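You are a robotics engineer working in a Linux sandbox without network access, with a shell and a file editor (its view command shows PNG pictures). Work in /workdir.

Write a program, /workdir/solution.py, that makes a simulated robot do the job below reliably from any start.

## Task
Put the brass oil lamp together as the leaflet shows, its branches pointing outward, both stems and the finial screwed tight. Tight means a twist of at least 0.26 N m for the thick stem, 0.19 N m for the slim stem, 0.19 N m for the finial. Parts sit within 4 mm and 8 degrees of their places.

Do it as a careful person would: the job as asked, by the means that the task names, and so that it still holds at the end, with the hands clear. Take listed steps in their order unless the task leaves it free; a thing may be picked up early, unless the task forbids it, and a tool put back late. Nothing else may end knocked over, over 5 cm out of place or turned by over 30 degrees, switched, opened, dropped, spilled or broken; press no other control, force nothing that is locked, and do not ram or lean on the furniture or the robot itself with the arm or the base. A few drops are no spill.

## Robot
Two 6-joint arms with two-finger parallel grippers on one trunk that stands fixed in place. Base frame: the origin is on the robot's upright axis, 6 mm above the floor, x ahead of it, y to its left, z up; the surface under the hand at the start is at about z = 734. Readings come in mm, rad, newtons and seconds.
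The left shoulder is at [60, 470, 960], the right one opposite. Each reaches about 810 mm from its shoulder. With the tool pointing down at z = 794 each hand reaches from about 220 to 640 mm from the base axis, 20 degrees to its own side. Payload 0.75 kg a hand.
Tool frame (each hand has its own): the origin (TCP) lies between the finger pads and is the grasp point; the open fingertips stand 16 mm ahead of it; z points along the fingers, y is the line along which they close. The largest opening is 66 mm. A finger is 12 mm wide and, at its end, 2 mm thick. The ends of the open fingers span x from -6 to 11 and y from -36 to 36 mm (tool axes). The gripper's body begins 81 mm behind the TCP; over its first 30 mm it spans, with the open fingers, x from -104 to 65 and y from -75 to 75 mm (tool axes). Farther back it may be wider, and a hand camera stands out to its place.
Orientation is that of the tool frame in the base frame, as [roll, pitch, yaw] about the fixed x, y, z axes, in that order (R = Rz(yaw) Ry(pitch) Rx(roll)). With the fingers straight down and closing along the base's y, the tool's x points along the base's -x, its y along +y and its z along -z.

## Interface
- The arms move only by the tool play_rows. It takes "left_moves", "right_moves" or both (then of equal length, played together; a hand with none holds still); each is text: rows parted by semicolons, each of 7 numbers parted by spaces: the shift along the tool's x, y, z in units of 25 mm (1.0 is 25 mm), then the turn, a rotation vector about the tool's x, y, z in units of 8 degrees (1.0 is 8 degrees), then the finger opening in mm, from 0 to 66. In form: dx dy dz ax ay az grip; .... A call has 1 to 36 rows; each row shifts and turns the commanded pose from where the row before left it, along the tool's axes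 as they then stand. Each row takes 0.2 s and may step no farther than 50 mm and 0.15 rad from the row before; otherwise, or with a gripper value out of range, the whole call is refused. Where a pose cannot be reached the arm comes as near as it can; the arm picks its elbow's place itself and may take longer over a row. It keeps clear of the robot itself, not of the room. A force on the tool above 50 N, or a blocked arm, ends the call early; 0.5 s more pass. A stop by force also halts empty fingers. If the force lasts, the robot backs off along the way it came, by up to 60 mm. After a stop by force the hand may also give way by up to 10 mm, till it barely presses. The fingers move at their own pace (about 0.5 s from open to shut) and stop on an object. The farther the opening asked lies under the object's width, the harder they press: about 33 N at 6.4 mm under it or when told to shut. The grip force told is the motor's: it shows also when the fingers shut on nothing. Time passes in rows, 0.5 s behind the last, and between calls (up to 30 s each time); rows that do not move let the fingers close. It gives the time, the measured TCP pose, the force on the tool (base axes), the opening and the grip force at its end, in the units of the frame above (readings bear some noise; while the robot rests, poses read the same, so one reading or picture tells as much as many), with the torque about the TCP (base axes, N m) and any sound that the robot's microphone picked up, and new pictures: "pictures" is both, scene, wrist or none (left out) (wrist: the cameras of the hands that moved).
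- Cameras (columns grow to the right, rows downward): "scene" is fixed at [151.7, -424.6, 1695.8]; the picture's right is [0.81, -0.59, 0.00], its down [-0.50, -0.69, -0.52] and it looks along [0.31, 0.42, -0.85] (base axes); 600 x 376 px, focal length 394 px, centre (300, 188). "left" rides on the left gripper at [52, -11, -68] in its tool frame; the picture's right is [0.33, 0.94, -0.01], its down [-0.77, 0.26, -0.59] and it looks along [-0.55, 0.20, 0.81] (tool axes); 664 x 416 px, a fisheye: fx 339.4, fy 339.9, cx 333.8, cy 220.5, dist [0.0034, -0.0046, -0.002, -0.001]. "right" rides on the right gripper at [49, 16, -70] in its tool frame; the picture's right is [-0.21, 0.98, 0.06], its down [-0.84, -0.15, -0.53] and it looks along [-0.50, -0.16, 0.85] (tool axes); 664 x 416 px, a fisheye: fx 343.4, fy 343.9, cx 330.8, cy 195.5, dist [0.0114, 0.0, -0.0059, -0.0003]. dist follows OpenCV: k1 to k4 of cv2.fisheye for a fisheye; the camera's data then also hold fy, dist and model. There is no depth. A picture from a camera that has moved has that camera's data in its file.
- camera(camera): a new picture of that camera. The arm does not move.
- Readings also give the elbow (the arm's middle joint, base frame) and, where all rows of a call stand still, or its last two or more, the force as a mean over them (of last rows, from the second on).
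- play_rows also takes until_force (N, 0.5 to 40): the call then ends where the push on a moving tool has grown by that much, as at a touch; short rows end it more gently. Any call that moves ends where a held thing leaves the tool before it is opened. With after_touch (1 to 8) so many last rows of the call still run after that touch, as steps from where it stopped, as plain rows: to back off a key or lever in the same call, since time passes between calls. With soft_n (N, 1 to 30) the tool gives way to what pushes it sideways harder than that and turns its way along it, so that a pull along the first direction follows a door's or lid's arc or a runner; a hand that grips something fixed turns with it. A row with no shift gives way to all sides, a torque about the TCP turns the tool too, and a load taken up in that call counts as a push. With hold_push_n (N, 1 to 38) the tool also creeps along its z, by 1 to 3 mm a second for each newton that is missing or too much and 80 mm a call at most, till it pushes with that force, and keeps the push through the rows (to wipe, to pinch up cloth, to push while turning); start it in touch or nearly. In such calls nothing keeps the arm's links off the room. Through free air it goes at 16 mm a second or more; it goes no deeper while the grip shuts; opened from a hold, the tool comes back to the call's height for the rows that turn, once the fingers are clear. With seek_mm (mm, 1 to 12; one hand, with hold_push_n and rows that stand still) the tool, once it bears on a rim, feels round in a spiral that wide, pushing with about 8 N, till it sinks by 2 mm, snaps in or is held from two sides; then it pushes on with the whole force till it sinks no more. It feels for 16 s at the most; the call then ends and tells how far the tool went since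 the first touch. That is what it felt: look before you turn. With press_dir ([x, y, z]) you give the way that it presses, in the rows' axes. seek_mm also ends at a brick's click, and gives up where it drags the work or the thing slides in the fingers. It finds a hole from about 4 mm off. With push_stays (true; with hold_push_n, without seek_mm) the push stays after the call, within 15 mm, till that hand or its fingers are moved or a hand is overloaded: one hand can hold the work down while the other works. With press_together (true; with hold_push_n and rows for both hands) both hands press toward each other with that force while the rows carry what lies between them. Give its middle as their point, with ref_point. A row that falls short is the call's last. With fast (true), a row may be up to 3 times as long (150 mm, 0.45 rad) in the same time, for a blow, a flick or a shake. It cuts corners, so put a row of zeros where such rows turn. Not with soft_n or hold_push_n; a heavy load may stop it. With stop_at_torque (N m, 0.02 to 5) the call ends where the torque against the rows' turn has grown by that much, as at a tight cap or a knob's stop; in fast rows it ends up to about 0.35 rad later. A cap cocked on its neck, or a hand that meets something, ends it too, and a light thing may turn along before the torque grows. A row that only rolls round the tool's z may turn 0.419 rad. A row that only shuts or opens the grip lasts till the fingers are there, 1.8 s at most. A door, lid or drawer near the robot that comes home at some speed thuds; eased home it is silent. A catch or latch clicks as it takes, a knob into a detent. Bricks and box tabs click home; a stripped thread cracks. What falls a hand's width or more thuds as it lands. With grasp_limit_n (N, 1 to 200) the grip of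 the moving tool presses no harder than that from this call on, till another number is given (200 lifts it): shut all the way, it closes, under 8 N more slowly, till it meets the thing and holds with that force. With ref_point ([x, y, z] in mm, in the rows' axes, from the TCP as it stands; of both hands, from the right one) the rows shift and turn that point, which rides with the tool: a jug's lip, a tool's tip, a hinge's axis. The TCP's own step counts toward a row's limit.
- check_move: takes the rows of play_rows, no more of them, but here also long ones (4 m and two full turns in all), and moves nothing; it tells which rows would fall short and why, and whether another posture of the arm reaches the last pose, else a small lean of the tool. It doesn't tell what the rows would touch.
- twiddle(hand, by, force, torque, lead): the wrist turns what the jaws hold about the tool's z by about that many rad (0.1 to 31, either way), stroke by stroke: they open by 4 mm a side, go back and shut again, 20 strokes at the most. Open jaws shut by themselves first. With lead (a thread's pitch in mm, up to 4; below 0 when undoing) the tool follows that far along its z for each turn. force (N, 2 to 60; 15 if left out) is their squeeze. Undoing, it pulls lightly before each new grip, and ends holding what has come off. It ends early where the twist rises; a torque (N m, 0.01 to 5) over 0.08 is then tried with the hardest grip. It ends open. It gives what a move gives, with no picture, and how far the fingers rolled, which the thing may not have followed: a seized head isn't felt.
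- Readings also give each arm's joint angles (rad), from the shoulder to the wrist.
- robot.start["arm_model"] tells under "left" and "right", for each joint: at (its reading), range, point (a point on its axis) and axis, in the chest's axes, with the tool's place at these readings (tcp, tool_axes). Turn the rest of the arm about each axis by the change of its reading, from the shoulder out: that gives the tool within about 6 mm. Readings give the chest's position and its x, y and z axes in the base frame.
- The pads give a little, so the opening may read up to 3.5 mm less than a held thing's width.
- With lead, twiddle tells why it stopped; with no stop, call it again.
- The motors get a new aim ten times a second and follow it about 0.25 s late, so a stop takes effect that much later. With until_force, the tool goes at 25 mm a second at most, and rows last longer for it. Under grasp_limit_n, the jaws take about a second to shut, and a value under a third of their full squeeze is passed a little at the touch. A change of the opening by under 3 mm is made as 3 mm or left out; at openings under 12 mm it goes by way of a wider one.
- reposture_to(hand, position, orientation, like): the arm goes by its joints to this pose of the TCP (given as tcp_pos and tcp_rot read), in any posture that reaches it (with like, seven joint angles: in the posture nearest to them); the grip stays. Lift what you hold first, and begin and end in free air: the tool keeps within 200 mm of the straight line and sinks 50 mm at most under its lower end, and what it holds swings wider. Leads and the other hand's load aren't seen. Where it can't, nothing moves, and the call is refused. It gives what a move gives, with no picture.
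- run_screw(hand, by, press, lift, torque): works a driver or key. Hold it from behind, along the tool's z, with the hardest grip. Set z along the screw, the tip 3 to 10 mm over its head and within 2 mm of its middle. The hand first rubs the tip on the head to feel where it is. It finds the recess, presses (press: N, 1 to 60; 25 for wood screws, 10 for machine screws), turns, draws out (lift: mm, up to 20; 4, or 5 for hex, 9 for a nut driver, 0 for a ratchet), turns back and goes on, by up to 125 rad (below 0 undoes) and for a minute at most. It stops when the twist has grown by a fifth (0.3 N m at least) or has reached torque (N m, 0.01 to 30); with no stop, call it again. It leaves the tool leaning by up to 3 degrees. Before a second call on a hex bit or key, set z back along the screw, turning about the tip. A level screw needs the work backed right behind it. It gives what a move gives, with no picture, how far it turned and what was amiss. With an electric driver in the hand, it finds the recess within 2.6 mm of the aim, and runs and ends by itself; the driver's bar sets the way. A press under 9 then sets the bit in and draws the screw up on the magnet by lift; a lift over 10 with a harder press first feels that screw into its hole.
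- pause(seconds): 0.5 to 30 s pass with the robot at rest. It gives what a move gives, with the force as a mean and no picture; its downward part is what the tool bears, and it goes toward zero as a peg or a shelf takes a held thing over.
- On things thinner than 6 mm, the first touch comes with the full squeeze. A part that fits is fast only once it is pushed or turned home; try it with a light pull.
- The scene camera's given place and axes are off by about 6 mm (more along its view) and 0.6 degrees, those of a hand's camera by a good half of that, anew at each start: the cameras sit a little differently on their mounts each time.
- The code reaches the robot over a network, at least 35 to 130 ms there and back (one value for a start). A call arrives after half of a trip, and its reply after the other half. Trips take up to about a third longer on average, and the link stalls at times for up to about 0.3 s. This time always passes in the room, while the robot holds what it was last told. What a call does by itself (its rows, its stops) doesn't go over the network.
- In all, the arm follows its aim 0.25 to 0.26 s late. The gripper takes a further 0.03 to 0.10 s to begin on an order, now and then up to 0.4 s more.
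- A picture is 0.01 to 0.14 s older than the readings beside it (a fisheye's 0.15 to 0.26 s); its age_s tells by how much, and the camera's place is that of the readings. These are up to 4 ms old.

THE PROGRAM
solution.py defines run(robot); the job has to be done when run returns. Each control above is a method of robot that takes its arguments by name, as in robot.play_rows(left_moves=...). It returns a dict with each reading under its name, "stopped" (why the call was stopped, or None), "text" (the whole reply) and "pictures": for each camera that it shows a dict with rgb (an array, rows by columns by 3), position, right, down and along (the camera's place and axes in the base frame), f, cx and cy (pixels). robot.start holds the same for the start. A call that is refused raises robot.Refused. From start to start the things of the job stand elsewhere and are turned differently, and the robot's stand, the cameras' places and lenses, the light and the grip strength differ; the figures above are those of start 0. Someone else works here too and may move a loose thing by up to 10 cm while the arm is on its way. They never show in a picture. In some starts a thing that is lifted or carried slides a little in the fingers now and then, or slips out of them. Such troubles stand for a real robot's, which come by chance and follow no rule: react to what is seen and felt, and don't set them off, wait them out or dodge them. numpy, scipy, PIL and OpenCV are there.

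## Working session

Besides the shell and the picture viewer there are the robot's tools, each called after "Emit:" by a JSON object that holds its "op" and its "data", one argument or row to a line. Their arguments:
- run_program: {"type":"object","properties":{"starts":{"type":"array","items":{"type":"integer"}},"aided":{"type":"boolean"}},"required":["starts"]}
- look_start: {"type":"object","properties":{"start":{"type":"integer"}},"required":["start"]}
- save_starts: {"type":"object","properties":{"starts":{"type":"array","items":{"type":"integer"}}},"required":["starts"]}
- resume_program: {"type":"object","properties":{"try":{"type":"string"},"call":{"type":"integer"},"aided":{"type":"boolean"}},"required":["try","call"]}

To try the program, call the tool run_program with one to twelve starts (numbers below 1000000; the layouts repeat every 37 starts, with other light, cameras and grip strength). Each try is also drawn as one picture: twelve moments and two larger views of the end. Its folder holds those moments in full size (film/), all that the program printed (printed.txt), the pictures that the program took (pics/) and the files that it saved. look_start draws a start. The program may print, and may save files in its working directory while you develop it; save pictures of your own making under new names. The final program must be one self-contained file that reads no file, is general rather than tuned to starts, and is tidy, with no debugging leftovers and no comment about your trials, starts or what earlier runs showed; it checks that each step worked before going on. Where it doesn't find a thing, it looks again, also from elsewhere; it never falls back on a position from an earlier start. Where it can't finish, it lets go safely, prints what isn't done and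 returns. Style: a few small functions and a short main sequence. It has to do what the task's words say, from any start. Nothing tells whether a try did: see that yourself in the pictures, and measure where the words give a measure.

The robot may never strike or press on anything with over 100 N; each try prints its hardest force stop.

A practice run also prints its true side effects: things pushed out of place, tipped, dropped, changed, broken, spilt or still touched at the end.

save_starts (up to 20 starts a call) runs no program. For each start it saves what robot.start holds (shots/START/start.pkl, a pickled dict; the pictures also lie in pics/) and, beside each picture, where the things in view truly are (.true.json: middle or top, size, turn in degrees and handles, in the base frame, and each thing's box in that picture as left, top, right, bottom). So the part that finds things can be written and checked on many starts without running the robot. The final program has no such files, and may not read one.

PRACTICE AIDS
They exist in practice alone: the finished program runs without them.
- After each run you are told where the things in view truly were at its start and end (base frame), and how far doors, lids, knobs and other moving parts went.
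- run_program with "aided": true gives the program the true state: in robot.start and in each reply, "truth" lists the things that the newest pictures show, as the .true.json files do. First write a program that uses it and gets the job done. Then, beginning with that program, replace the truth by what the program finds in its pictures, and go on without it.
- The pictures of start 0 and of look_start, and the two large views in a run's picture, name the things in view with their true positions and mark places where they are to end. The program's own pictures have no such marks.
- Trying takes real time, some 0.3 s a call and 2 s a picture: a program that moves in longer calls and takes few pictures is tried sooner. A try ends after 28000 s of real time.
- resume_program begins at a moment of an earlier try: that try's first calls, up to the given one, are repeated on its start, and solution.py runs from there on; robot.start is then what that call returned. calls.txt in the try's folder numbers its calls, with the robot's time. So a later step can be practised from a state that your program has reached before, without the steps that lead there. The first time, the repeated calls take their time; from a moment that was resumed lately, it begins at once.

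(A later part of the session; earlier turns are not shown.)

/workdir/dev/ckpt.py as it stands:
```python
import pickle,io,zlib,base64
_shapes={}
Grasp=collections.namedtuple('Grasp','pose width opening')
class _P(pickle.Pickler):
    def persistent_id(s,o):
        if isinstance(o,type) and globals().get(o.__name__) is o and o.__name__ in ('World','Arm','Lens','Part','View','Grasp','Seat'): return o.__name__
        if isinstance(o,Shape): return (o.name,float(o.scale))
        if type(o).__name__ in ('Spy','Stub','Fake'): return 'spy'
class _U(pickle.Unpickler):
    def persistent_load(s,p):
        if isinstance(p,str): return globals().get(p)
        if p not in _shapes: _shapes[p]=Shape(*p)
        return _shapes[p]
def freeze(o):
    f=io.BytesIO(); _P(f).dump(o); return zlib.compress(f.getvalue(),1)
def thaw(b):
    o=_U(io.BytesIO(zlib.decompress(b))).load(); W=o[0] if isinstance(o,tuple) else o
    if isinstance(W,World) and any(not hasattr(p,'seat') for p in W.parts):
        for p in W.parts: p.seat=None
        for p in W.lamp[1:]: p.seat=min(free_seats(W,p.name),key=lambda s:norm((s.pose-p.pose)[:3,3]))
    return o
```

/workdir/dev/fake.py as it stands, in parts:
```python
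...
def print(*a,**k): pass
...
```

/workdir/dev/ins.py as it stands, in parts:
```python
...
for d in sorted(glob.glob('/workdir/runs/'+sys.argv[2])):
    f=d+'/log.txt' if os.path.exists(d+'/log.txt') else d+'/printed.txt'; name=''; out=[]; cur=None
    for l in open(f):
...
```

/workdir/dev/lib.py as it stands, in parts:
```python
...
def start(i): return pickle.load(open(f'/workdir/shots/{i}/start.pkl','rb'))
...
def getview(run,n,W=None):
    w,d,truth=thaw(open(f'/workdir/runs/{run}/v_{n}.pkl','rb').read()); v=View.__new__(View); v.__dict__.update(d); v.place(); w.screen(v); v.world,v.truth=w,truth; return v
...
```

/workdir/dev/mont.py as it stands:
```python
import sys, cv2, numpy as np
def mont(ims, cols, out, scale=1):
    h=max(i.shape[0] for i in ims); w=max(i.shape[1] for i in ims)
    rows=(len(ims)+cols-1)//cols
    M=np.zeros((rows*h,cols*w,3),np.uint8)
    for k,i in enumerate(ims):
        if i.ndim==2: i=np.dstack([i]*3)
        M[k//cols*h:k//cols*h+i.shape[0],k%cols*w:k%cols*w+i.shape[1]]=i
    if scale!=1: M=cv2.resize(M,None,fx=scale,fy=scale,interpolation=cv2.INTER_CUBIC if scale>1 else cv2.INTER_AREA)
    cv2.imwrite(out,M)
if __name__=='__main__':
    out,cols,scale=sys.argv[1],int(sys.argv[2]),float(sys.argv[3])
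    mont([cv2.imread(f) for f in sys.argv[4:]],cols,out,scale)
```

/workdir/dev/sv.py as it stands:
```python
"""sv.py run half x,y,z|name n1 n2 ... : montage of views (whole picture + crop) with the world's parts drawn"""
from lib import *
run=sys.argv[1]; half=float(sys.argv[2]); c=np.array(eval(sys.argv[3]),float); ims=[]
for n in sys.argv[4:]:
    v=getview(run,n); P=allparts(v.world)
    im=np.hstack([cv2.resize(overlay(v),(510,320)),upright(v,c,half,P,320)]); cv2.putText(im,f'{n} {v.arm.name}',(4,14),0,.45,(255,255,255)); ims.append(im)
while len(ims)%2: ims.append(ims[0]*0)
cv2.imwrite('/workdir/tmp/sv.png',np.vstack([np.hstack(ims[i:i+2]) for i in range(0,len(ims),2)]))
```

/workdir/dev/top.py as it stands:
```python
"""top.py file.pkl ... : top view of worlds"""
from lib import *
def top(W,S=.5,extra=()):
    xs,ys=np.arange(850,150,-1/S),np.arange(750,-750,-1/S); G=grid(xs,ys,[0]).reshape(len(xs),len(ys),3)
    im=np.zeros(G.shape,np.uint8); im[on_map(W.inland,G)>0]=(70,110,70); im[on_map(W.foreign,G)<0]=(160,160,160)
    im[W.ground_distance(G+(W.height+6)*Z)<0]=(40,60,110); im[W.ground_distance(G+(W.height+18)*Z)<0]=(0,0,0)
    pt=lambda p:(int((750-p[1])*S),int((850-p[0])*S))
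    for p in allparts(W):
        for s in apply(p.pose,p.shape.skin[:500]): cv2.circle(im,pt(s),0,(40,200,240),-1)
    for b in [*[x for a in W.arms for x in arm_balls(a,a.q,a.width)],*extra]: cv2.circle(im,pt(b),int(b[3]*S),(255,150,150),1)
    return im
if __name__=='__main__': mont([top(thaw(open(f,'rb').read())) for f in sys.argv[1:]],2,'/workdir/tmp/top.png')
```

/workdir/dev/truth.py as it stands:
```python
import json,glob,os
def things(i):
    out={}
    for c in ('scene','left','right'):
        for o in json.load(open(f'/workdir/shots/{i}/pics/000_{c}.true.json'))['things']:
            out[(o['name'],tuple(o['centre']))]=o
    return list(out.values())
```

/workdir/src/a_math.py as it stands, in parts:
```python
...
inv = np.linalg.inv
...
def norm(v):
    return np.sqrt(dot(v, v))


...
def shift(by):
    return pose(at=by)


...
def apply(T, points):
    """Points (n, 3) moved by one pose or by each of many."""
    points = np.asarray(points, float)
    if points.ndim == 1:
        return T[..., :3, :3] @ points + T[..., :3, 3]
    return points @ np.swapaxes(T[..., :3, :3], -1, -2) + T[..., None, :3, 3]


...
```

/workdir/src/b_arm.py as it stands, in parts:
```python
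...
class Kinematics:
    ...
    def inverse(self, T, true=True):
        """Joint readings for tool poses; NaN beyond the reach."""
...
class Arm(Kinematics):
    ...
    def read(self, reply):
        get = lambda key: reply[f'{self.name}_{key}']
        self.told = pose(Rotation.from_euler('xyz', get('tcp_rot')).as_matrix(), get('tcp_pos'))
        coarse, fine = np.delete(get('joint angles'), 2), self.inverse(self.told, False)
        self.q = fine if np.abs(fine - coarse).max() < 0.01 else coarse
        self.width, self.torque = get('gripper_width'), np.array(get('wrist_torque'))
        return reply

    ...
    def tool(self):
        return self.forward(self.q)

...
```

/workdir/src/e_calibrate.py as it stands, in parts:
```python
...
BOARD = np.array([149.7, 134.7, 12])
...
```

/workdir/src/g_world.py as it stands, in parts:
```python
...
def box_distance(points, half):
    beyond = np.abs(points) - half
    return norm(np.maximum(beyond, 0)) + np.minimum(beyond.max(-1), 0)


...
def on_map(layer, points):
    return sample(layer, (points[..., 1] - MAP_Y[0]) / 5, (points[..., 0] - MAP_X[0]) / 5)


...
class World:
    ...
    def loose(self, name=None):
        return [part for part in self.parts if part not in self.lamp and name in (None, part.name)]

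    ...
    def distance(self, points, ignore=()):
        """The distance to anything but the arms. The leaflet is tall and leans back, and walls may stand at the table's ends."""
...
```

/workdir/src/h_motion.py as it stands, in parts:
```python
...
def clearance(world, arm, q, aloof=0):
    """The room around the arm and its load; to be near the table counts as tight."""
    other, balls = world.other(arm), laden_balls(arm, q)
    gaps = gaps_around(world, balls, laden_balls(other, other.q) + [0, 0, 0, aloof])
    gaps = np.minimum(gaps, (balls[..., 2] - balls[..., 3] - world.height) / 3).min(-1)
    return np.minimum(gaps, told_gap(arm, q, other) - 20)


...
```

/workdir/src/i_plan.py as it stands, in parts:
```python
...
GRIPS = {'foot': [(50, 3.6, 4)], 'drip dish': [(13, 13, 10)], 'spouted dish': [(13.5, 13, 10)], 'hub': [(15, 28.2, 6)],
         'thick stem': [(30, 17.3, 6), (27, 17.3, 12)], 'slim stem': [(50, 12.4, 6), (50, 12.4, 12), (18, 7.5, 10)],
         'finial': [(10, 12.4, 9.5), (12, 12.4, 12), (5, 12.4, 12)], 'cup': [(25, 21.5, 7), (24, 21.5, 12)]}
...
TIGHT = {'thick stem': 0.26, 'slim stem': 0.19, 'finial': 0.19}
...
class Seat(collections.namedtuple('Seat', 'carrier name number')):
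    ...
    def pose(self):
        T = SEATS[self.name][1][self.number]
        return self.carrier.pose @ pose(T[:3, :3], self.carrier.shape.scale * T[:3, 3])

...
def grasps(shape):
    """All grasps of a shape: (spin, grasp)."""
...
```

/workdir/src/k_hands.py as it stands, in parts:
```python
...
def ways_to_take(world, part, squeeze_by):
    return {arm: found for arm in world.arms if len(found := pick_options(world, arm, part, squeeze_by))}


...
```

View /workdir/tmp/sv.png

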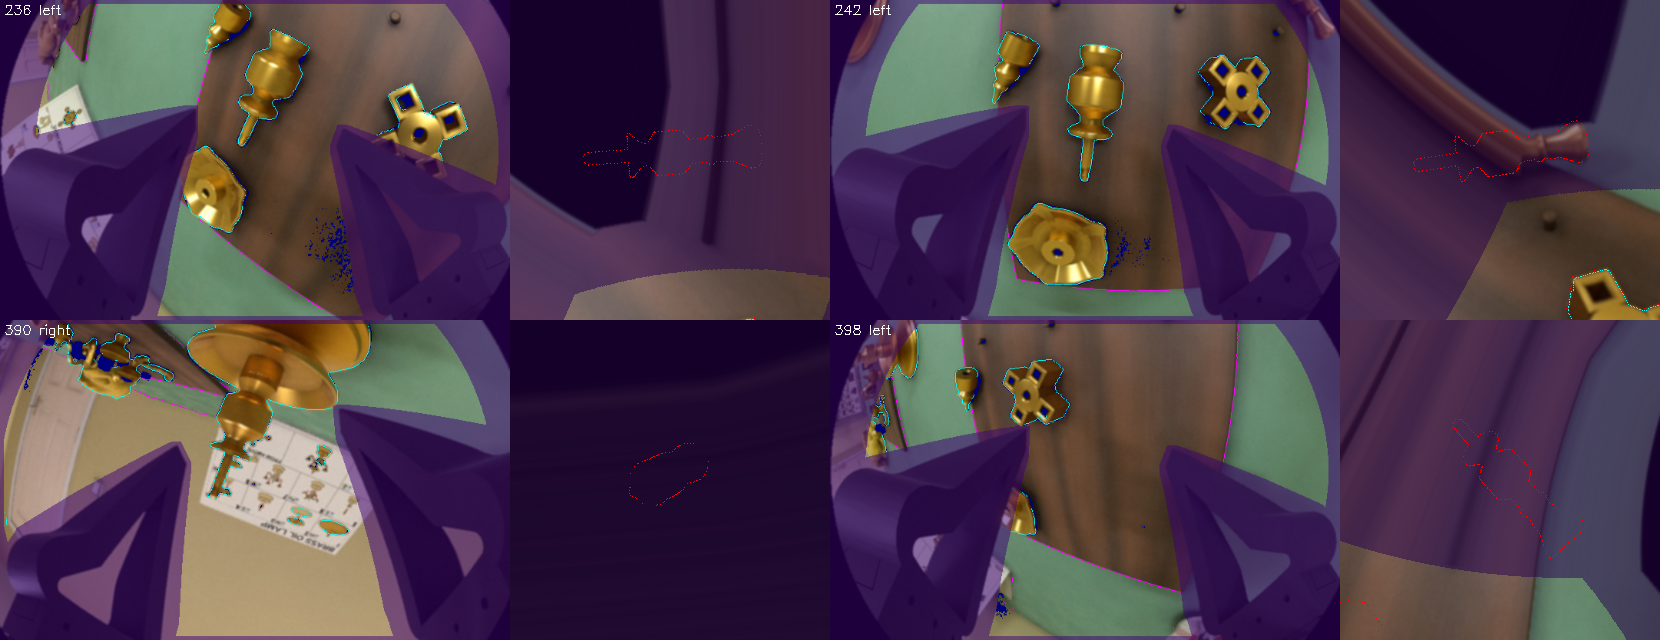

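```bash
cd /workdir/dev && grep -v creep ../runs/033_start24/log.txt | awk '$1>=170 && $1<=265' | cut -c1-200; ls ../runs/033_start24/ | grep '^[vt]_[12][089]' | tr '\n' ' '; python3 top.py ../runs/033_start24/t_207.pkl ../runs/033_start20/c_90.pkl; python3 sv.py 033_start24 110 744,231,750 188 194 197 200; python3 - <<'E'
import cv2,numpy as np
a=cv2.imread('/workdir/tmp/top.png'); b=cv2.imread('/workdir/tmp/sv.png')
a=cv2.resize(a,(b.shape[1],int(a.shape[0]*b.shape[1]/a.shape[1]))); cv2.imwrite('/workdir/tmp/x.png',np.vstack([a,b]))
E
```

```text
172   inspect drip dish [ 0.88  0.59  0.09 -0.01  0.01  0.  ] 0.85 lamp [347.94 -61.67 730.67]
182   confirm <thick stem [661.4 266.  748.7] tilt 88.7> -1.2 -1.2
200    thick stem    [0.94 0.94] <thick stem [748.5 225.5 749.8] tilt 89.6> 1135
206   confirm <thick stem [748.4 225.5 749.7] tilt 89.1> 0.91 0.81
t_182.pkl t_206.pkl t_207.pkl v_182.pkl v_185.pkl v_188.pkl v_191.pkl v_194.pkl v_197.pkl v_200.pkl v_203.pkl v_206.pkl 
```

View /workdir/tmp/x.png

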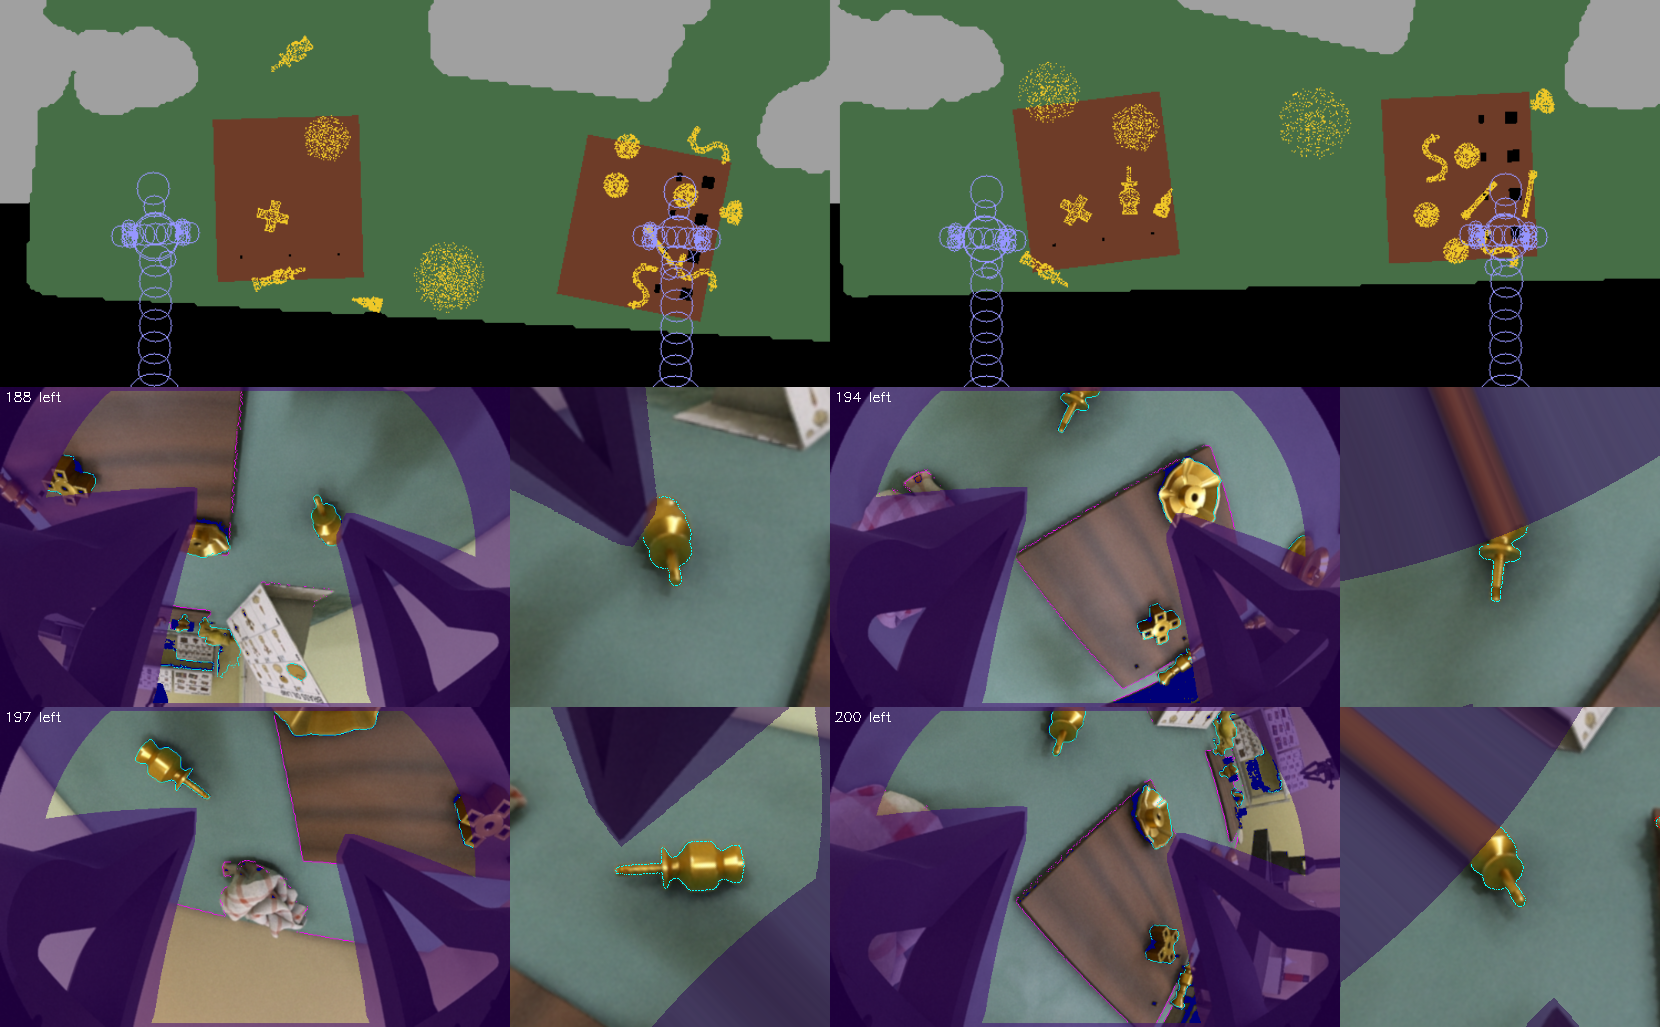

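```bash
cd /workdir && grep -v creep runs/033_start12/log.txt | tail -22 | cut -c1-200; echo; grep -v creep runs/033_start22/log.txt | grep -B8 -A12 'finial: out of' | cut -c1-330; echo; grep -B6 -A12 'fingers missed' runs/033_start23/log.txt | cut -c1-200; for s in 12 14 19 21 22 23; do grep tighten runs/033_start$s/log.txt | awk '{printf "%s:%s@%s ", $1,$4,$3}'; echo; done
```

```text
1351   stroke [0.06 0.07 0.08 0.11 0.09 0.12 0.09 0.12] [319.79  42.06 956.62] [1.23 1.05 0.81] 23.7
1369   stroke [0.1  0.09 0.08 0.08 0.08 0.09 0.11 0.1 ] [319.71  41.68 956.53] [1.62 1.39 0.64] 23.7
1387   stroke [0.09 0.09 0.13 0.09 0.12 0.13 0.12 0.11] [319.71  41.84 957.27] [0.59 0.54 0.93] 23.7
1402   stroke [0.13 0.04 0.06 0.22 0.79]
1407   tighten 4 0.52 0.09
1416   inspect finial [-0.72 -0.92  0.04  0.    0.    0.  ] 0.91 lamp [321.36  41.22 731.9 ]
== 1416 cup t=2374 real=2782
1422   inspect cup [-0.16 -0.95 -0.28 -0.02  0.03 -0.  ] 0.89 lamp [321.52  41.13 731.69]
== 1422 cup t=2387 real=2792
1428   inspect cup [-1.98  4.43 -2.55 -0.03 -0.01  0.  ] -0.48 lamp [265.94  22.   728.96]
cup: the arm is held up; trying again
   at 1430 ['secure', 'inspect', 'watch', 'look_around', 'look', 'go', 'follow']
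== 1430 cup t=2407 real=2812
cup: the arm is held up; trying again
   at 1432 ['secure', 'inspect', 'watch', 'look_around', 'look', 'go', 'follow']
== 1432 cup t=2409 real=2819
1439   inspect cup [ 0.96 -0.09 -0.29  0.02  0.02  0.  ] 0.95 lamp [320.5   40.82 732.27]
== 1439 cup t=2427 real=2835
1446   inspect cup [-0.38 -0.27 -0.1  -0.03 -0.    0.  ] 0.94 lamp [320.01  40.71 731.76]
== 1446 cup t=2439 real=2846
1452   inspect cup [ 0.62  0.41  0.56 -0.02 -0.01 -0.  ] 0.72 lamp [320.01  41.82 731.59]
END 1453 2461.7 2862

1302   in hand [-0.88  0.6   1.43 -0.    0.01 -0.01] off [-2.14  1.02 42.41 -0.02 -0.01] like 0.92 0.92 lamp [398.98 -98.17 744.3 ]
1315   sunk [ 0.02 -0.7  -0.49] lean 40
1319   in hand [ 0.55 -0.05 -0.19  0.    0.    0.  ] off [-0.23 -0.72 -0.24 -0.01  0.  ] like 0.67 0.00 lamp [399.29 -98.69 744.62]
1329   inspect spouted dish [-0.04 -0.4   0.57 -0.    0.01 -0.  ] 0.84 lamp [399.1  -97.33 743.2 ]
== 1329 finial t=2236 real=2297
1336   confirm <finial [428.3 114.1 766.4] tilt 99.4> 0.8 0.67
1339   confirm <finial [428.1 114.2 766.6] tilt 99.4> 0.84 0.95
1347   seize left <finial [428.1 114.2 766.6] tilt 99.4> width 23.0 23.1 tool z [-0.06  0.33 -0.94] at [-11.   3.  13.]
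finial: out of reach; trying again
   at 1350 ['mount', 'insert', 'is_fast', 'slide', 'follow']
== 1350 finial t=2277 real=2332
1354   in hand [ 0.25 -0.04  0.28 -0.    0.02 -0.01]
1360   set down [ 1.98 -1.4   0.6 ]
1369   confirm <finial [481.3  57.  756. ] tilt 97.8> 0.97 0.97
1372   confirm <finial [481.4  57.1 755.5] tilt 99.4> 0.98 0.97
1381   seize left <finial [481.4  57.1 755.5] tilt 99.4> width 23.3 23.1 tool z [ 0.23 -0.64 -0.73] at [-8.  0. 14.]
1388   pulled 5.9
1389   free air False
1398   in hand [ 0.59  0.37  0.08 -0.    0.03  0.01] off [-1.25  0.37 19.52  0.01  0.04] like 0.88 0.94 lamp [399.25 -98.31 744.24]
1407   sunk [1.08 0.21 7.56] lean 62
1411   in hand [ 0.11  0.41  0.03 -0.   -0.   -0.01] off [-0.7   0.58  7.38  0.01 -0.  ] like 0.85 0.91 lamp [400.23 -98.9  744.35]

796   inspect branch [ 0.12  0.92  0.58 -0.   -0.01 -0.  ] 0.95 lamp [374.37 -73.12 735.38]
== 796 branch t=1345 real=1340
802   confirm <branch [ 319.1 -476.7  757.7] tilt 115.1> 0.95 0.9
805   confirm <branch [ 319.2 -476.6  757.9] tilt 115.2> 0.97 0.96
813    creep -0.5,0.4,4.8 0.0,0.4,0.6
814   seize right <branch [ 319.2 -476.6  757.9] tilt 115.2> width 0.0 7.9 tool z [-0.13  0.25 -0.96] at [  0.   8. -20.]
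branch: the fingers missed the branch; trying again
   at 817 ['mount', 'fetch', 'pick', 'seize', 'close_on']
== 817 branch t=1378 real=1368
826   confirm <branch [ 305.  -469.9  758.7] tilt 62.2> -0.33 -0.37
branch: the branch is not where it was; trying again
   at 826 ['mount', 'fetch', 'examine', 'confirm']
== 826 branch t=1392 real=1381
845    branch        [0.89 0.89] <branch [ 275.1 -460.   741.9] tilt 89.7> 2541
851   confirm <branch [ 275.  -460.   742.2] tilt 91.6> 0.8 0.64
854   confirm <branch [ 275.2 -460.   742.4] tilt 91.6> 0.84 0.89
862    creep 1.1,-0.3,4.6 0.9,-0.1,0.3
863   seize right <branch [ 275.2 -460.   742.4] tilt 91.6> width 11.2 10.9 tool z [-0.21  0.18 -0.96] at [32. 10.  9.]
871   confirm <branch [467.5 -72.9 845.8] tilt 107.4> 0.97 0.91
344:1.24@4 564:0.82@4 1407:0.52@4 
506:0.48@4 740:0.07@4 746:0.23@4 751:0.23@10 756:0.25@18 761:0.29@10 1686:0.29@4 
394:0.66@4 627:0.16@4 632:0.44@10 1539:0.29@4 
362:0.77@4 598:0.37@4 1395:0.37@4 
487:0.49@4 771:0.28@4 776:0.03@10 1607:0.28@4 1612:0.23@10 1617:0.14@18 1622:0.23@10 
329:0.55@4 591:0.38@4 1453:0.31@4 
```

```bash
cd /workdir/dev && python3 - <<'E'
from lib import *
for n in 1430,1432:
    W=thaw(open(f'/workdir/runs/033_start12/t_{n}.pkl','rb').read())
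    for a in W.arms: print(n,a.name,a.q,a.tool[:3,3],a.tool[:3,2],clearance(W,a,a.q))
for n in 1425,1428:
    v=getview('033_start12',str(n)); print(n,v.arm.name,v.q,v.tool[:3,3],v.eye,clearance(v.world,v.arm,v.q))
print([a.errors for a in W.arms])
E
python3 sv.py 033_start12 130 310,40,850 1422 1425 1428 1437 2>&1 | tail -1; ls ../runs/033_start12 | grep 'v_14' | tr '\n' ' '; sed -n '1420,1436p' ../runs/033_start12/calls.txt | tr '\n' ';'
```

```text
1430 left [ 0.6   0.42  2.34  2.14  1.32 -1.51] [336.87 117.72 936.33] [ 0.15 -0.99  0.03] 35.85831268369827
1430 right [-0.  -0.   1.7  0.   1.4 -0. ] [ 427.13 -473.74 1022.43] [ 0.05 -0.02 -1.  ] 38.40838913803964
1432 left [ 0.6   0.42  2.34  2.13  1.3  -1.5 ] [337.05 117.53 933.72] [ 0.15 -0.99  0.02] 35.85831268369827
1432 right [-0.  -0.   1.7  0.   1.4 -0. ] [ 427.13 -473.74 1022.43] [ 0.05 -0.02 -1.  ] 38.40838913803964
1425 left [0.54 0.76 1.2  0.92 1.32 2.84] [448.83  70.42 914.84] [522.41 107.14 942.3 ] 35.85831268369827
1428 left [ 0.6   0.5   1.57  0.96  1.06 -0.61] [404.17  70.8  934.38] [374.38 142.92 971.43] 24.274512481689452
[array([-0.04,  0.01, -0.02,  0.12,  0.03,  0.03,  0.58,  2.41,  6.62,  0.  ,  0.01,  0.  ,  0.55,  2.19, -1.14, -0.01,  0.  ,  0.  ]), array([ 0.01,  0.01, -0.  , -0.02, -0.01,  0.09,  0.16, -2.08,  3.76,  0.  , -0.  ,  0.  , -0.42, -2.03,  1.41,  0.  , -0.  ,  0.  ])]
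FileNotFoundError: [Errno 2] No such file or directory: '/workdir/runs/033_start12/v_1437.pkl'
v_1413.pkl v_1416.pkl v_1419.pkl v_1422.pkl v_1425.pkl v_1428.pkl v_1436.pkl v_1439.pkl v_1443.pkl v_1446.pkl v_1449.pkl v_145.pkl v_1452.pkl v_148.pkl 1420 2386.2 s play_rows;1421 2387.2 s pause;1422 2387.3 s camera;1423 2391.3 s play_rows;1424 2392.4 s pause;1425 2392.5 s camera;1426 2400.2 s play_rows;1427 2401.2 s pause;1428 2401.3 s camera;1429 2405.8 s play_rows;1430 2406.8 s play_rows;1431 2408.1 s play_rows;1432 2409.0 s play_rows;1433 2414.8 s play_rows;1434 2419.7 s play_rows;1435 2420.7 s pause;1436 2420.8 s camera;
```

```bash
cd /workdir/dev && cat ckpt.py && cat > moves.py <<'E'
from lib import *
import re,os
for d in sorted(glob.glob('/workdir/runs/03[0-3]_*')):
    fs=sorted(glob.glob(d+'/v_[0-9]*.pkl'),key=lambda f:int(re.findall(r'v_(\d+)',f)[0]))
    log=open(d+'/log.txt' if os.path.exists(d+'/log.txt') else d+'/printed.txt').read()
    ts=[int(x) for x in re.findall(r'not where it was; trying again\n +at (\d+)',log)]
    ns=[int(re.findall(r'v_(\d+)',f)[0]) for f in fs]
    out=set()
    for t in ts:
        idx=[k for k,n in enumerate(ns) if n<=t][-6:]
        prev=None
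        for k in idx:
            W,v,tr=thaw(open(fs[k],'rb').read())
            if prev and tr:
                for name in {o['name'] for o in tr}:
                    a=[o for o in prev if o['name']==name]; b=[o for o in tr if o['name']==name]
                    ga=[o for o in a if all(norm(np.subtract(o['centre'],p['centre']))>8 for p in b)]; gb=[o for o in b if all(norm(np.subtract(o['centre'],p['centre']))>8 for p in a)]
                    for o in ga:
                        for p in gb:
                            if abs(o['centre'][2]-p['centre'][2])<14 and norm(np.subtract(o['centre'],p['centre']))<130: out.add(f"{ns[k]} {name} {o['centre']} {o['yaw']}/{o['tilt']} -> {p['centre']} {p['yaw']}/{p['tilt']} d={norm(np.subtract(o['centre'],p['centre'])):.0f}")
            prev=tr
    print(d[14:],*sorted(out),sep='\n    ' if out else '')
E
time python3 moves.py 2>&1 | sed 's/\.0//g'; grep -h 'left the tool' ../runs/03[0-3]_*/log.txt ../runs/03[0-2]_*/printed.txt | grep -v '>>' | cut -c1-50 | sort | uniq -c
```

```text
import pickle,io,zlib,base64
_shapes={}
Grasp=collections.namedtuple('Grasp','pose width opening')
class _P(pickle.Pickler):
    def persistent_id(s,o):
        if isinstance(o,type) and globals().get(o.__name__) is o and o.__name__ in ('World','Arm','Lens','Part','View','Grasp','Seat'): return o.__name__
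        if isinstance(o,Shape): return (o.name,float(o.scale))
        if type(o).__name__ in ('Spy','Stub','Fake'): return 'spy'
class _U(pickle.Unpickler):
    def persistent_load(s,p):
        if isinstance(p,str): return globals().get(p)
        if p not in _shapes: _shapes[p]=Shape(*p)
        return _shapes[p]
def freeze(o):
    f=io.BytesIO(); _P(f).dump(o); return zlib.compress(f.getvalue(),1)
def thaw(b):
    o=_U(io.BytesIO(zlib.decompress(b))).load(); W=o[0] if isinstance(o,tuple) else o
    if isinstance(W,World) and any(not hasattr(p,'seat') for p in W.parts):
        for p in W.parts: p.seat=None
        for p in W.lamp[1:]: p.seat=min(free_seats(W,p.name),key=lambda s:norm((s.pose-p.pose)[:3,3]))
    return o
030_start2
030_start3
030_start6
030_start9
031_start10
031_start11
    419 slim stem [350, 246, 770] -24/90 -> [381, 295, 770] -31/90 d=58
031_start7
031_start8
032_start12
032_start13
    599 lamp branch [383, -351, 749] 144/90 -> [457, -290, 749] 150/90 d=96
032_start14
    116 lamp foot [625, 108, 769] 45/0 -> [600, 120, 769] 51/0 d=28
    161 lamp foot [600, 120, 769] 51/0 -> [561, 138, 769] 64/0 d=43
032_start15
032_start16
    338 lamp hub [478, 224, 768] 155/0 -> [502, 289, 768] 155/0 d=69
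032_start17
032_start18
032_start19
033_start12
033_start14
    116 lamp foot [625, 108, 769] 45/0 -> [601, 121, 769] 52/0 d=27
    167 lamp foot [601, 121, 769] 52/0 -> [557, 142, 769] 70/0 d=49
    221 lamp foot [557, 142, 769] 70/0 -> [469, 89, 769] 85/0 d=103
    935 branch board [539, -179, 758] -85/0 -> [542, -187, 758] -84/0 d=9
    935 oil cup [397, -116, 765] 54/0 -> [398, -128, 765] 55/0 d=12
    935 oil cup [397, -116, 765] 54/0 -> [406, -223, 765] 134/0 d=107
    935 oil cup [397, -116, 765] 54/0 -> [526, -103, 765] 164/0 d=130
    935 oil cup [526, -94, 765] 163/0 -> [526, -103, 765] 164/0 d=9
033_start19
    122 lamp foot [408, 106, 764] -159/0 -> [467, 82, 764] -158/0 d=64
033_start20
    115 lamp foot [629, -132, 767] -145/0 -> [544, -138, 767] -156/0 d=85
    398 lamp hub [474, 301, 760] 150/0 -> [479, 245, 760] 150/0 d=56
    398 slim stem [361, 356, 761] -25/96 -> [330, 366, 750] 166/90 d=34
033_start21
033_start22
    129 lamp foot [573, -86, 773] 102/0 -> [542, -5, 773] 103/0 d=87
    181 lamp foot [542, -5, 773] 103/0 -> [437, -74, 773] 87/0 d=126
033_start23
033_start24
    176 thick stem [657, 270, 750] -59/90 -> [744, 231, 751] 37/90 d=95
      1 branch: stopped in row 5 (right hand): the held th
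      1 cup: stopped in row 6 (right hand): the held thing
      2 foot: stopped in row 10 (left hand): the held thin
      1 foot: stopped in row 12 (left hand): the held thin
      1 foot: stopped in row 13 (left hand): the held thin
      1 foot: stopped in row 17 (right hand): the held thi
      1 foot: stopped in row 21 (right hand): the held thi
      1 foot: stopped in row 23 (right hand): the held thi
      1 slim stem: stopped in row 3 (left hand): the held 
      1 spouted dish: stopped in row 10 (left hand): the h
      1 spouted dish: stopped in row 4 (left hand): the he
real	0m4.458s
user	0m4.168s
sys	0m0.598s
```

```bash
cd /workdir/dev && for i in 19 20 21 22 23 24; do cp ../runs/033_start$i/c_90.pkl ../tmp/world_$i.pkl; done; ls ../runs/032_start18/c_9*.pkl; cp ../runs/032_start18/c_90.pkl ../tmp/world_18.pkl; python3 - <<'E'
from lib import *
print([ (j['range']) for j in start(0)['arm_model']['left']['joints']] if 'joints' in start(0)['arm_model']['left'] else start(0)['arm_model']['left'].keys())
rng=np.random.default_rng(0); S=collections.defaultdict(list); t=time.time()
for i in range(25):
    W=thaw(open(f'/workdir/tmp/world_{i}.pkl','rb').read()); P=list(W.parts)
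    for p in P:
        W.parts=[p]; T=p.pose
        com=apply(T,p.shape.body.mean(0))
        e=min((box_distance(apply(inv(B),com)[:2],W.scale*np.array(BOARD[:2])) for B in W.boards),key=abs)
        if p.name in TIGHT and abs(e)<14: print(i,p,'edge %.1f'%e,'inland %.0f'%on_map(W.inland,com[None])[0])
        for k in range(12):
            a=rng.uniform(0,7); p.pose=shift(rng.uniform(50,100)*np.array([np.cos(a),np.sin(a),0]))@T
            d=min(norm((p.middle-x.shoulder)[:2]) for x in W.arms)
            pts=apply(p.pose,p.shape.skin[:200]); g=W.distance(pts,[p]).min()
            if g<-3 or g>4: continue
            S[p.name].append((d,1 if 270<d<590 else len(ways_to_take(W,p,6))>0))
        p.pose=T
for n,r in S.items():
    r=np.array(r); print(n,len(r),'bad %.1f%%'%(100-100*r[:,1].mean()),np.sort(r[r[:,1]==0,0]).round(), 'max ok',r[r[:,1]==1,0].max().round())
print(time.time()-t)
E
```

```text
../runs/032_start18/c_90.pkl
../runs/032_start18/c_912.pkl
dict_keys(['at', 'range', 'point', 'axis', 'slides', 'tcp', 'tool_axes'])
0 <thick stem [305.9 402.8 765.8] tilt 90.3> edge -11.6 inland 53
1 <finial [331.7 206.7 769.4] tilt 100.1> edge -11.5 inland 58
2 <finial [343.1 257.2 761.1] tilt 98.5> edge -9.6 inland 40
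3 <thick stem [373.9 415.2 774.4] tilt 89.6> edge -13.7 inland 84
9 <slim stem [409.2 295.7 771.7] tilt 90.5> edge -4.6 inland 68
10 <slim stem [623.4 286.9 759.1] tilt 102.3> edge 2.7 inland 165
15 <slim stem [602.6 455.1 755.1] tilt 101.6> edge 9.7 inland 193
15 <finial [282.8 318.1 761.2] tilt 98.2> edge -7.8 inland 52
17 <thick stem [502.  496.1 769.8] tilt 89.7> edge -8.2 inland 163
18 <slim stem [422.7 290.5 765.7] tilt 90.1> edge -9.9 inland 122
20 <slim stem [359.4 360.6 762.4] tilt 89.9> edge -4.0 inland 44
24 <slim stem [349.3 245.1 756. ] tilt 89.2> edge -2.5 inland 57
foot 259 bad 0.8% [754. 763.] max ok 749.0
drip dish 241 bad 0.0% [] max ok 739.0
spouted dish 270 bad 0.7% [762. 773.] max ok 754.0
thick stem 242 bad 0.0% [] max ok 723.0
hub 261 bad 1.9% [623. 749. 758. 785. 785.] max ok 727.0
cup 888 bad 0.0% [] max ok 694.0
slim stem 230 bad 0.0% [] max ok 708.0
finial 213 bad 0.0% [] max ok 688.0
branch 685 bad 2.8% [613. 667. 681. 683. 691. 693. 697. 700. 702. 707. 709. 713. 723. 724. 726. 728. 739. 744. 746.] max ok 703.0
46.7512891292572
```

```bash
cd /workdir && sed -n '1,140p' src/c_shapes.py
```

```text
# ---------------------------------------------------------------- the parts' shapes

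CELL = 0.25


def sample(image, columns, rows):
    """Bilinear values of an image at pixel places of any array shape."""
    shape, count = np.shape(columns), np.size(columns)
    maps = np.zeros((2, (count // 512 + 1) * 512), np.float32)
    maps[0, :count], maps[1, :count] = np.ravel(columns), np.ravel(rows)
    values = cv2.remap(image, *maps.reshape(2, -1, 512), cv2.INTER_LINEAR, borderMode=cv2.BORDER_REPLICATE)
    return values.reshape(-1, *image.shape[2:])[:count].reshape(shape + image.shape[2:])


def outline_distance(corners):
    """The signed distance to a plane polygon, as a function of two coordinates."""
    corners = np.array(corners, float)
    low, high = corners.min(0) - 12, corners.max(0) + 12
    u, v = np.meshgrid(*(np.arange(a, b + CELL, CELL) for a, b in zip(low, high)))
    table, inside = np.full(u.shape, np.inf), np.zeros(u.shape, bool)
    for (a, b), (c, d) in zip(corners, np.roll(corners, 1, 0) - corners):
        t = np.clip(((u - a) * c + (v - b) * d) / (c * c + d * d + 1e-9), 0, 1)
        table = np.minimum(table, np.hypot(u - a - t * c, v - b - t * d))
        inside ^= ((v > b + 1e-4) != (v > b + d + 1e-4)) & ((u - a) < (v - b) * c / (d + 1e-12))
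    table = np.where(inside, -table, table).astype(np.float32)

    def distance(u, v):
        cu, cv = np.clip(u, float(low[0]), float(high[0])), np.clip(v, float(low[1]), float(high[1]))
        beyond = np.sqrt((u - cu) ** 2 + (v - cv) ** 2)
        return sample(table, (cu - float(low[0])) / CELL, (cv - float(low[1])) / CELL) + 0.9 * beyond
    return distance


def lathe(*profile):
    """A solid turned about z, from its (height, radius) profile."""
    flat = outline_distance([(r, z) for z, r in profile] + [(-r, z) for z, r in profile[::-1]])
    return lambda x, y, z: flat(np.sqrt(x * x + y * y), z)


def slab(outline, across, half):
    """The signed distance to a plate with the given distance to its outline."""
    face = np.abs(across) - half
    outside = np.sqrt(np.maximum(outline, 0) ** 2 + np.maximum(face, 0) ** 2)
    return outside + np.minimum(np.maximum(outline, face), 0)


PIN_REACH = 71.7
BRANCH_LINE = np.array([(3, 5.5), (9.6, 13.3), (18.6, 16.5), (27.9, 12.4), (35, 3), (41.7, -5.8),
                        (51, -10.9), (60.6, -9.9), (68.5, -3.1), (71.6, 7)])
BRANCH_NORMALS = unit(np.gradient(BRANCH_LINE, axis=0))[:, ::-1] * [-1, 1]


def branch_solid():
    arm = outline_distance(np.vstack([BRANCH_LINE + 4.4 * BRANCH_NORMALS, (BRANCH_LINE - 4.4 * BRANCH_NORMALS)[::-1]]))
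    half = [(6.1, 8.9), (6.1, -0.4), (4, -0.4), (4, -20.6), (3, -22.1)]
    tenon = outline_distance(half + [(-x, z) for x, z in half[::-1]])
    pin = lathe((7.3, 7.7), (9.8, 7.7), (9.8, 2.8), (17.7, 2.8), (19.2, 1.5))
    return lambda x, y, z: np.minimum(slab(np.minimum(arm(x, z), tenon(x, z)), y, 3.5), pin(x - PIN_REACH, y, z))


def hub_solid():
    middle = lathe((0, 13), (23, 13))

    def solid(x, y, z):
        along, across = np.maximum(np.abs(x), np.abs(y)), np.minimum(np.abs(x), np.abs(y))
        return np.minimum(middle(x, y, z), slab(slab(along - 28.2, across, 7.6), z - 11.5, 11.5))
    return solid


def spouted_solid():
    bowl = lathe((0, 26.7), (11.9, 39.7), (14.7, 39.8), (14.7, 37), (4, 26), (4, 13), (17.7, 13))

    def solid(x, y, z):
        radius, spout = np.hypot(x, y), 5.7 * np.exp(3.3 * (np.cos(5 * np.arctan2(y, x)) - 1))
        return bowl(radius - spout * np.clip((radius - 31) / (8.7 + spout), 0, 1), 0, z)
    return solid


ROUND = 24
BRASS_WEIGHT = 8.3e-5
# Each part's solid at nominal size, its count, its order of symmetry about z and the tilts at which it usually rests.
SOLIDS = {
    'foot': (lathe((0, 64.7), (5, 64.7), (5.5, 60), (8, 59.3), (24, 21), (30, 15), (31, 20), (34, 20), (34, 3.6),
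                   (59, 3.6), (61, 2)), 1, ROUND, [0]),
    'drip dish': (lathe((0, 38), (12.5, 55), (15, 55.4), (15, 52), (3, 38), (3, 13), (18, 13)), 1, ROUND, [0]),
    'spouted dish': (spouted_solid(), 1, 5, [0]),
    'thick stem': (lathe((0, 13.2), (4.5, 13.2), (14, 9.8), (21, 17.3), (37, 17.3), (46, 7.2), (50.5, 7.7), (54.5, 14.5),
                         (57.5, 14.5), (57.5, 3.6), (85, 3.6), (87.5, 2.2)), 1, ROUND, [0, 90]),
    'hub': (hub_solid(), 1, 4, [0]),
    'cup': (lathe((0, 10.3), (8, 7.5), (11, 7.5), (20.3, 21), (27.5, 21), (28.5, 22.8), (30, 22.8)), 4, ROUND, [0, 62]),
    'slim stem': (lathe((0, 12.4), (3.5, 12.2), (12.5, 8), (23.5, 7), (26, 8.8), (29, 6.8), (37.5, 7), (42, 12.4),
                        (57.3, 12.4), (62, 6.2), (66, 7), (71, 12.5), (72.5, 12.5), (72.5, 3.6), (95, 3.6), (97.3, 2.2)),
                  1, ROUND, [0, 90]),
    'finial': (lathe((0, 12.4), (17, 12.4), (20, 6), (28.3, 9.2), (35.7, 4.8), (39.7, 5.6), (43.3, 3), (54, 1.5)),
               1, ROUND, [0, 100]),
    'branch': (branch_solid(), 4, 1, [0, 90]),
}


class Shape:
    """A kind of part at its true size, with sample points in it and on it."""

    def __init__(self, name, scale):
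        self.name, self.scale = name, scale
        self.solid, self.count, self.symmetry, self.tilts = SOLIDS[name]
        points = scale * grid(np.arange(-68, 84, 2.0), np.arange(-68, 69, 2.0), np.arange(-23, 100, 2.0))
        points = np.random.default_rng(0).permutation(points[self.distance(points) < 1])
        depth = self.distance(points)
        self.body, self.skin = points[depth < -1], points[depth > -1.1]
        self.normals = self.gradient(self.skin)
        self.skin = self.skin - self.distance(self.skin)[:, None] * self.normals
        self.middle = (self.skin.min(0) + self.skin.max(0)) / 2
        self.middle[:2] *= self.symmetry == 1
        self.radius = norm(self.skin - self.middle).max()
        self.balls = np.c_[spread_out(self.skin[:600], 36), np.ones(36)]
        self.weight = BRASS_WEIGHT * np.clip(0.5 - depth / 2, 0, 1).sum() * (2 * scale) ** 3

    def distance(self, points):
        return self.scale * self.solid(*np.moveaxis((points / self.scale).astype(np.float32), -1, 0))

    def gradient(self, points):
        around = self.distance(points[..., None, :] + 0.4 * np.vstack([np.eye(3), -np.eye(3)]))
        return unit(around[..., :3] - around[..., 3:])

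    def graze(self, eyes, rays):
        """How near each ray comes to the solid (below 0: how deep), and where."""
        at = dot(self.middle - eyes, rays)
        for steps in np.arange(-self.radius, self.radius + 3, 3), np.arange(-2, 2.1, 0.4):
            gaps = self.distance(eyes[:, None] + (at[:, None] + steps)[..., None] * rays[:, None])
            at = at + steps[gaps.argmin(1)]
        return gaps.min(1), eyes + at[:, None] * rays

    def overhang(self, eyes, rays, outward, reach):
        """How far each ray lies beyond the stretch of the silhouette that faces its way, and where."""
        gaps, where = self.graze(eyes + reach * outward, rays)
        normals = self.gradient(where)
        facing = dot(normals, outward)
        return np.where(facing > 0.7, gaps - reach * facing, 99), where - gaps[:, None] * normals
```

```bash
cd /workdir/dev && python3 - <<'E'
from lib import *
print(start(0)['arm_model']['left']['range'])
W=thaw(open('/workdir/runs/033_start24/t_207.pkl','rb').read()); p=W.loose('thick stem')[0]
print(p.shape.body.mean(0),p.shape.weight, W.arms[0].errors[:6])
for g in (27,17.3,12),(35,17.3,12),(56,14.5,12),(48.3,7.3,13),(66,3.6,12),(80,3.6,12):
    GRIPS['thick stem']=[g]; grasps.cache_clear()
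    for sq in 3,6:
        o=ways_to_take(W,p,sq); print(g,sq,{a.name:(len(x),a.inverse(p.pose@x[0].pose)) for a,x in o.items()})
E
```

```text
[[-3.05433, 3.05433], [-1.81514, 1.22173], [0.0, 0.0], [0.03491, 3.10669], [-3.05433, 3.05433], [-1.8326, 2.19911], [-3.05433, 3.05433]]
[ 0.   -0.   28.14] 2.798748 [-0.    0.02  0.    0.01 -0.03  0.04]
(27, 17.3, 12) 3 {}
(27, 17.3, 12) 6 {}
(35, 17.3, 12) 3 {}
(35, 17.3, 12) 6 {'left': (8, array([ 0.33,  1.24,  0.68,  0.13,  0.43, -0.92]))}
(56, 14.5, 12) 3 {'left': (9, array([ 0.22,  1.21,  0.79,  0.89,  0.53, -1.52]))}
(56, 14.5, 12) 6 {'left': (14, array([ 0.22,  1.21,  0.79,  0.89,  0.53, -1.52]))}
(48.3, 7.3, 13) 3 {}
(48.3, 7.3, 13) 6 {}
(66, 3.6, 12) 3 {'left': (12, array([ 0.26,  1.11,  1.04,  1.35,  0.27, -2.18]))}
(66, 3.6, 12) 6 {'left': (16, array([ 0.35,  1.17,  0.77, -0.16,  0.55, -0.65]))}
(80, 3.6, 12) 3 {'left': (14, array([ 0.19,  1.13,  0.96,  1.04,  0.5 , -1.71]))}
(80, 3.6, 12) 6 {'left': (18, array([ 0.33,  1.11,  0.89, -0.16,  0.48, -0.66]))}
```

```bash
cd /workdir/dev && awk '$1>=912 && $1<=975' ../runs/033_start14/log.txt | cut -c1-200; ls ../runs/033_start14 | grep 'v_9[1-4][0-9]' | tr '\n' ' '; python3 sv.py 033_start14 80 553,-259,756 918 921 ; cp ../tmp/sv.png ../tmp/a.png; python3 sv.py 033_start14 80 588,1,870 935 938 ; cp ../tmp/sv.png ../tmp/b.png; python3 sv.py 033_start23 80 319,-476,757 802 805; python3 - <<'E'
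import cv2,numpy as np
cv2.imwrite('/workdir/tmp/x.png',np.vstack([cv2.imread(f'/workdir/tmp/{n}.png') for n in ('a','b','sv')]))
E
```

```text
917   confirm <branch [ 553.1 -259.   756.1] tilt 92.3> 0.76 0.55
921   confirm <branch [ 552.9 -258.9  756.4] tilt 91.4> 0.83 0.95
929    creep -1.8,0.4,2.9 -0.1,-0.4,0.9
930   seize right <branch [ 552.9 -258.9  756.4] tilt 91.4> width 15.1 11.5 tool z [ 0.29 -0.21 -0.93] at [68. 10. -8.]
941   confirm <branch [587.9   1.2 870.1] tilt 79.0> -0.38 -0.39
946   in hand [-0.26  0.55 -0.16 -0.   -0.01  0.  ]
952   set down [-1.43  1.27  2.  ]
961   confirm <branch [ 476.  -379.9  743.5] tilt 90.2> 0.96 0.96
964   confirm <branch [ 476.  -379.6  743.2] tilt 89.6> 0.97 0.88
972    creep 1.2,-0.1,5.0 0.1,-0.3,-0.4
973   seize right <branch [ 476.  -379.6  743.2] tilt 89.6> width 12.0 11.5 tool z [-0.05 -0.01 -1.  ] at [71. 11. -5.]
v_911.pkl v_914.pkl v_917.pkl v_921.pkl v_935.pkl v_938.pkl v_941.pkl v_946.pkl Traceback (most recent call last):
  File "/workdir/dev/sv.py", line 5, in <module>
    v=getview(run,n); P=allparts(v.world)
  File "/workdir/dev/lib.py", line 93, in getview
    w,d,truth=thaw(open(f'/workdir/runs/{run}/v_{n}.pkl','rb').read()); v=View.__new__(View); v.__dict__.update(d); v.place(); w.screen(v); v.world,v.truth=w,truth; return v
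                   ~~~~^^^^^^^^^^^^^^^^^^^^^^^^^^^^^^^^^^^^^^^
FileNotFoundError: [Errno 2] No such file or directory: '/workdir/runs/033_start14/v_918.pkl'
```

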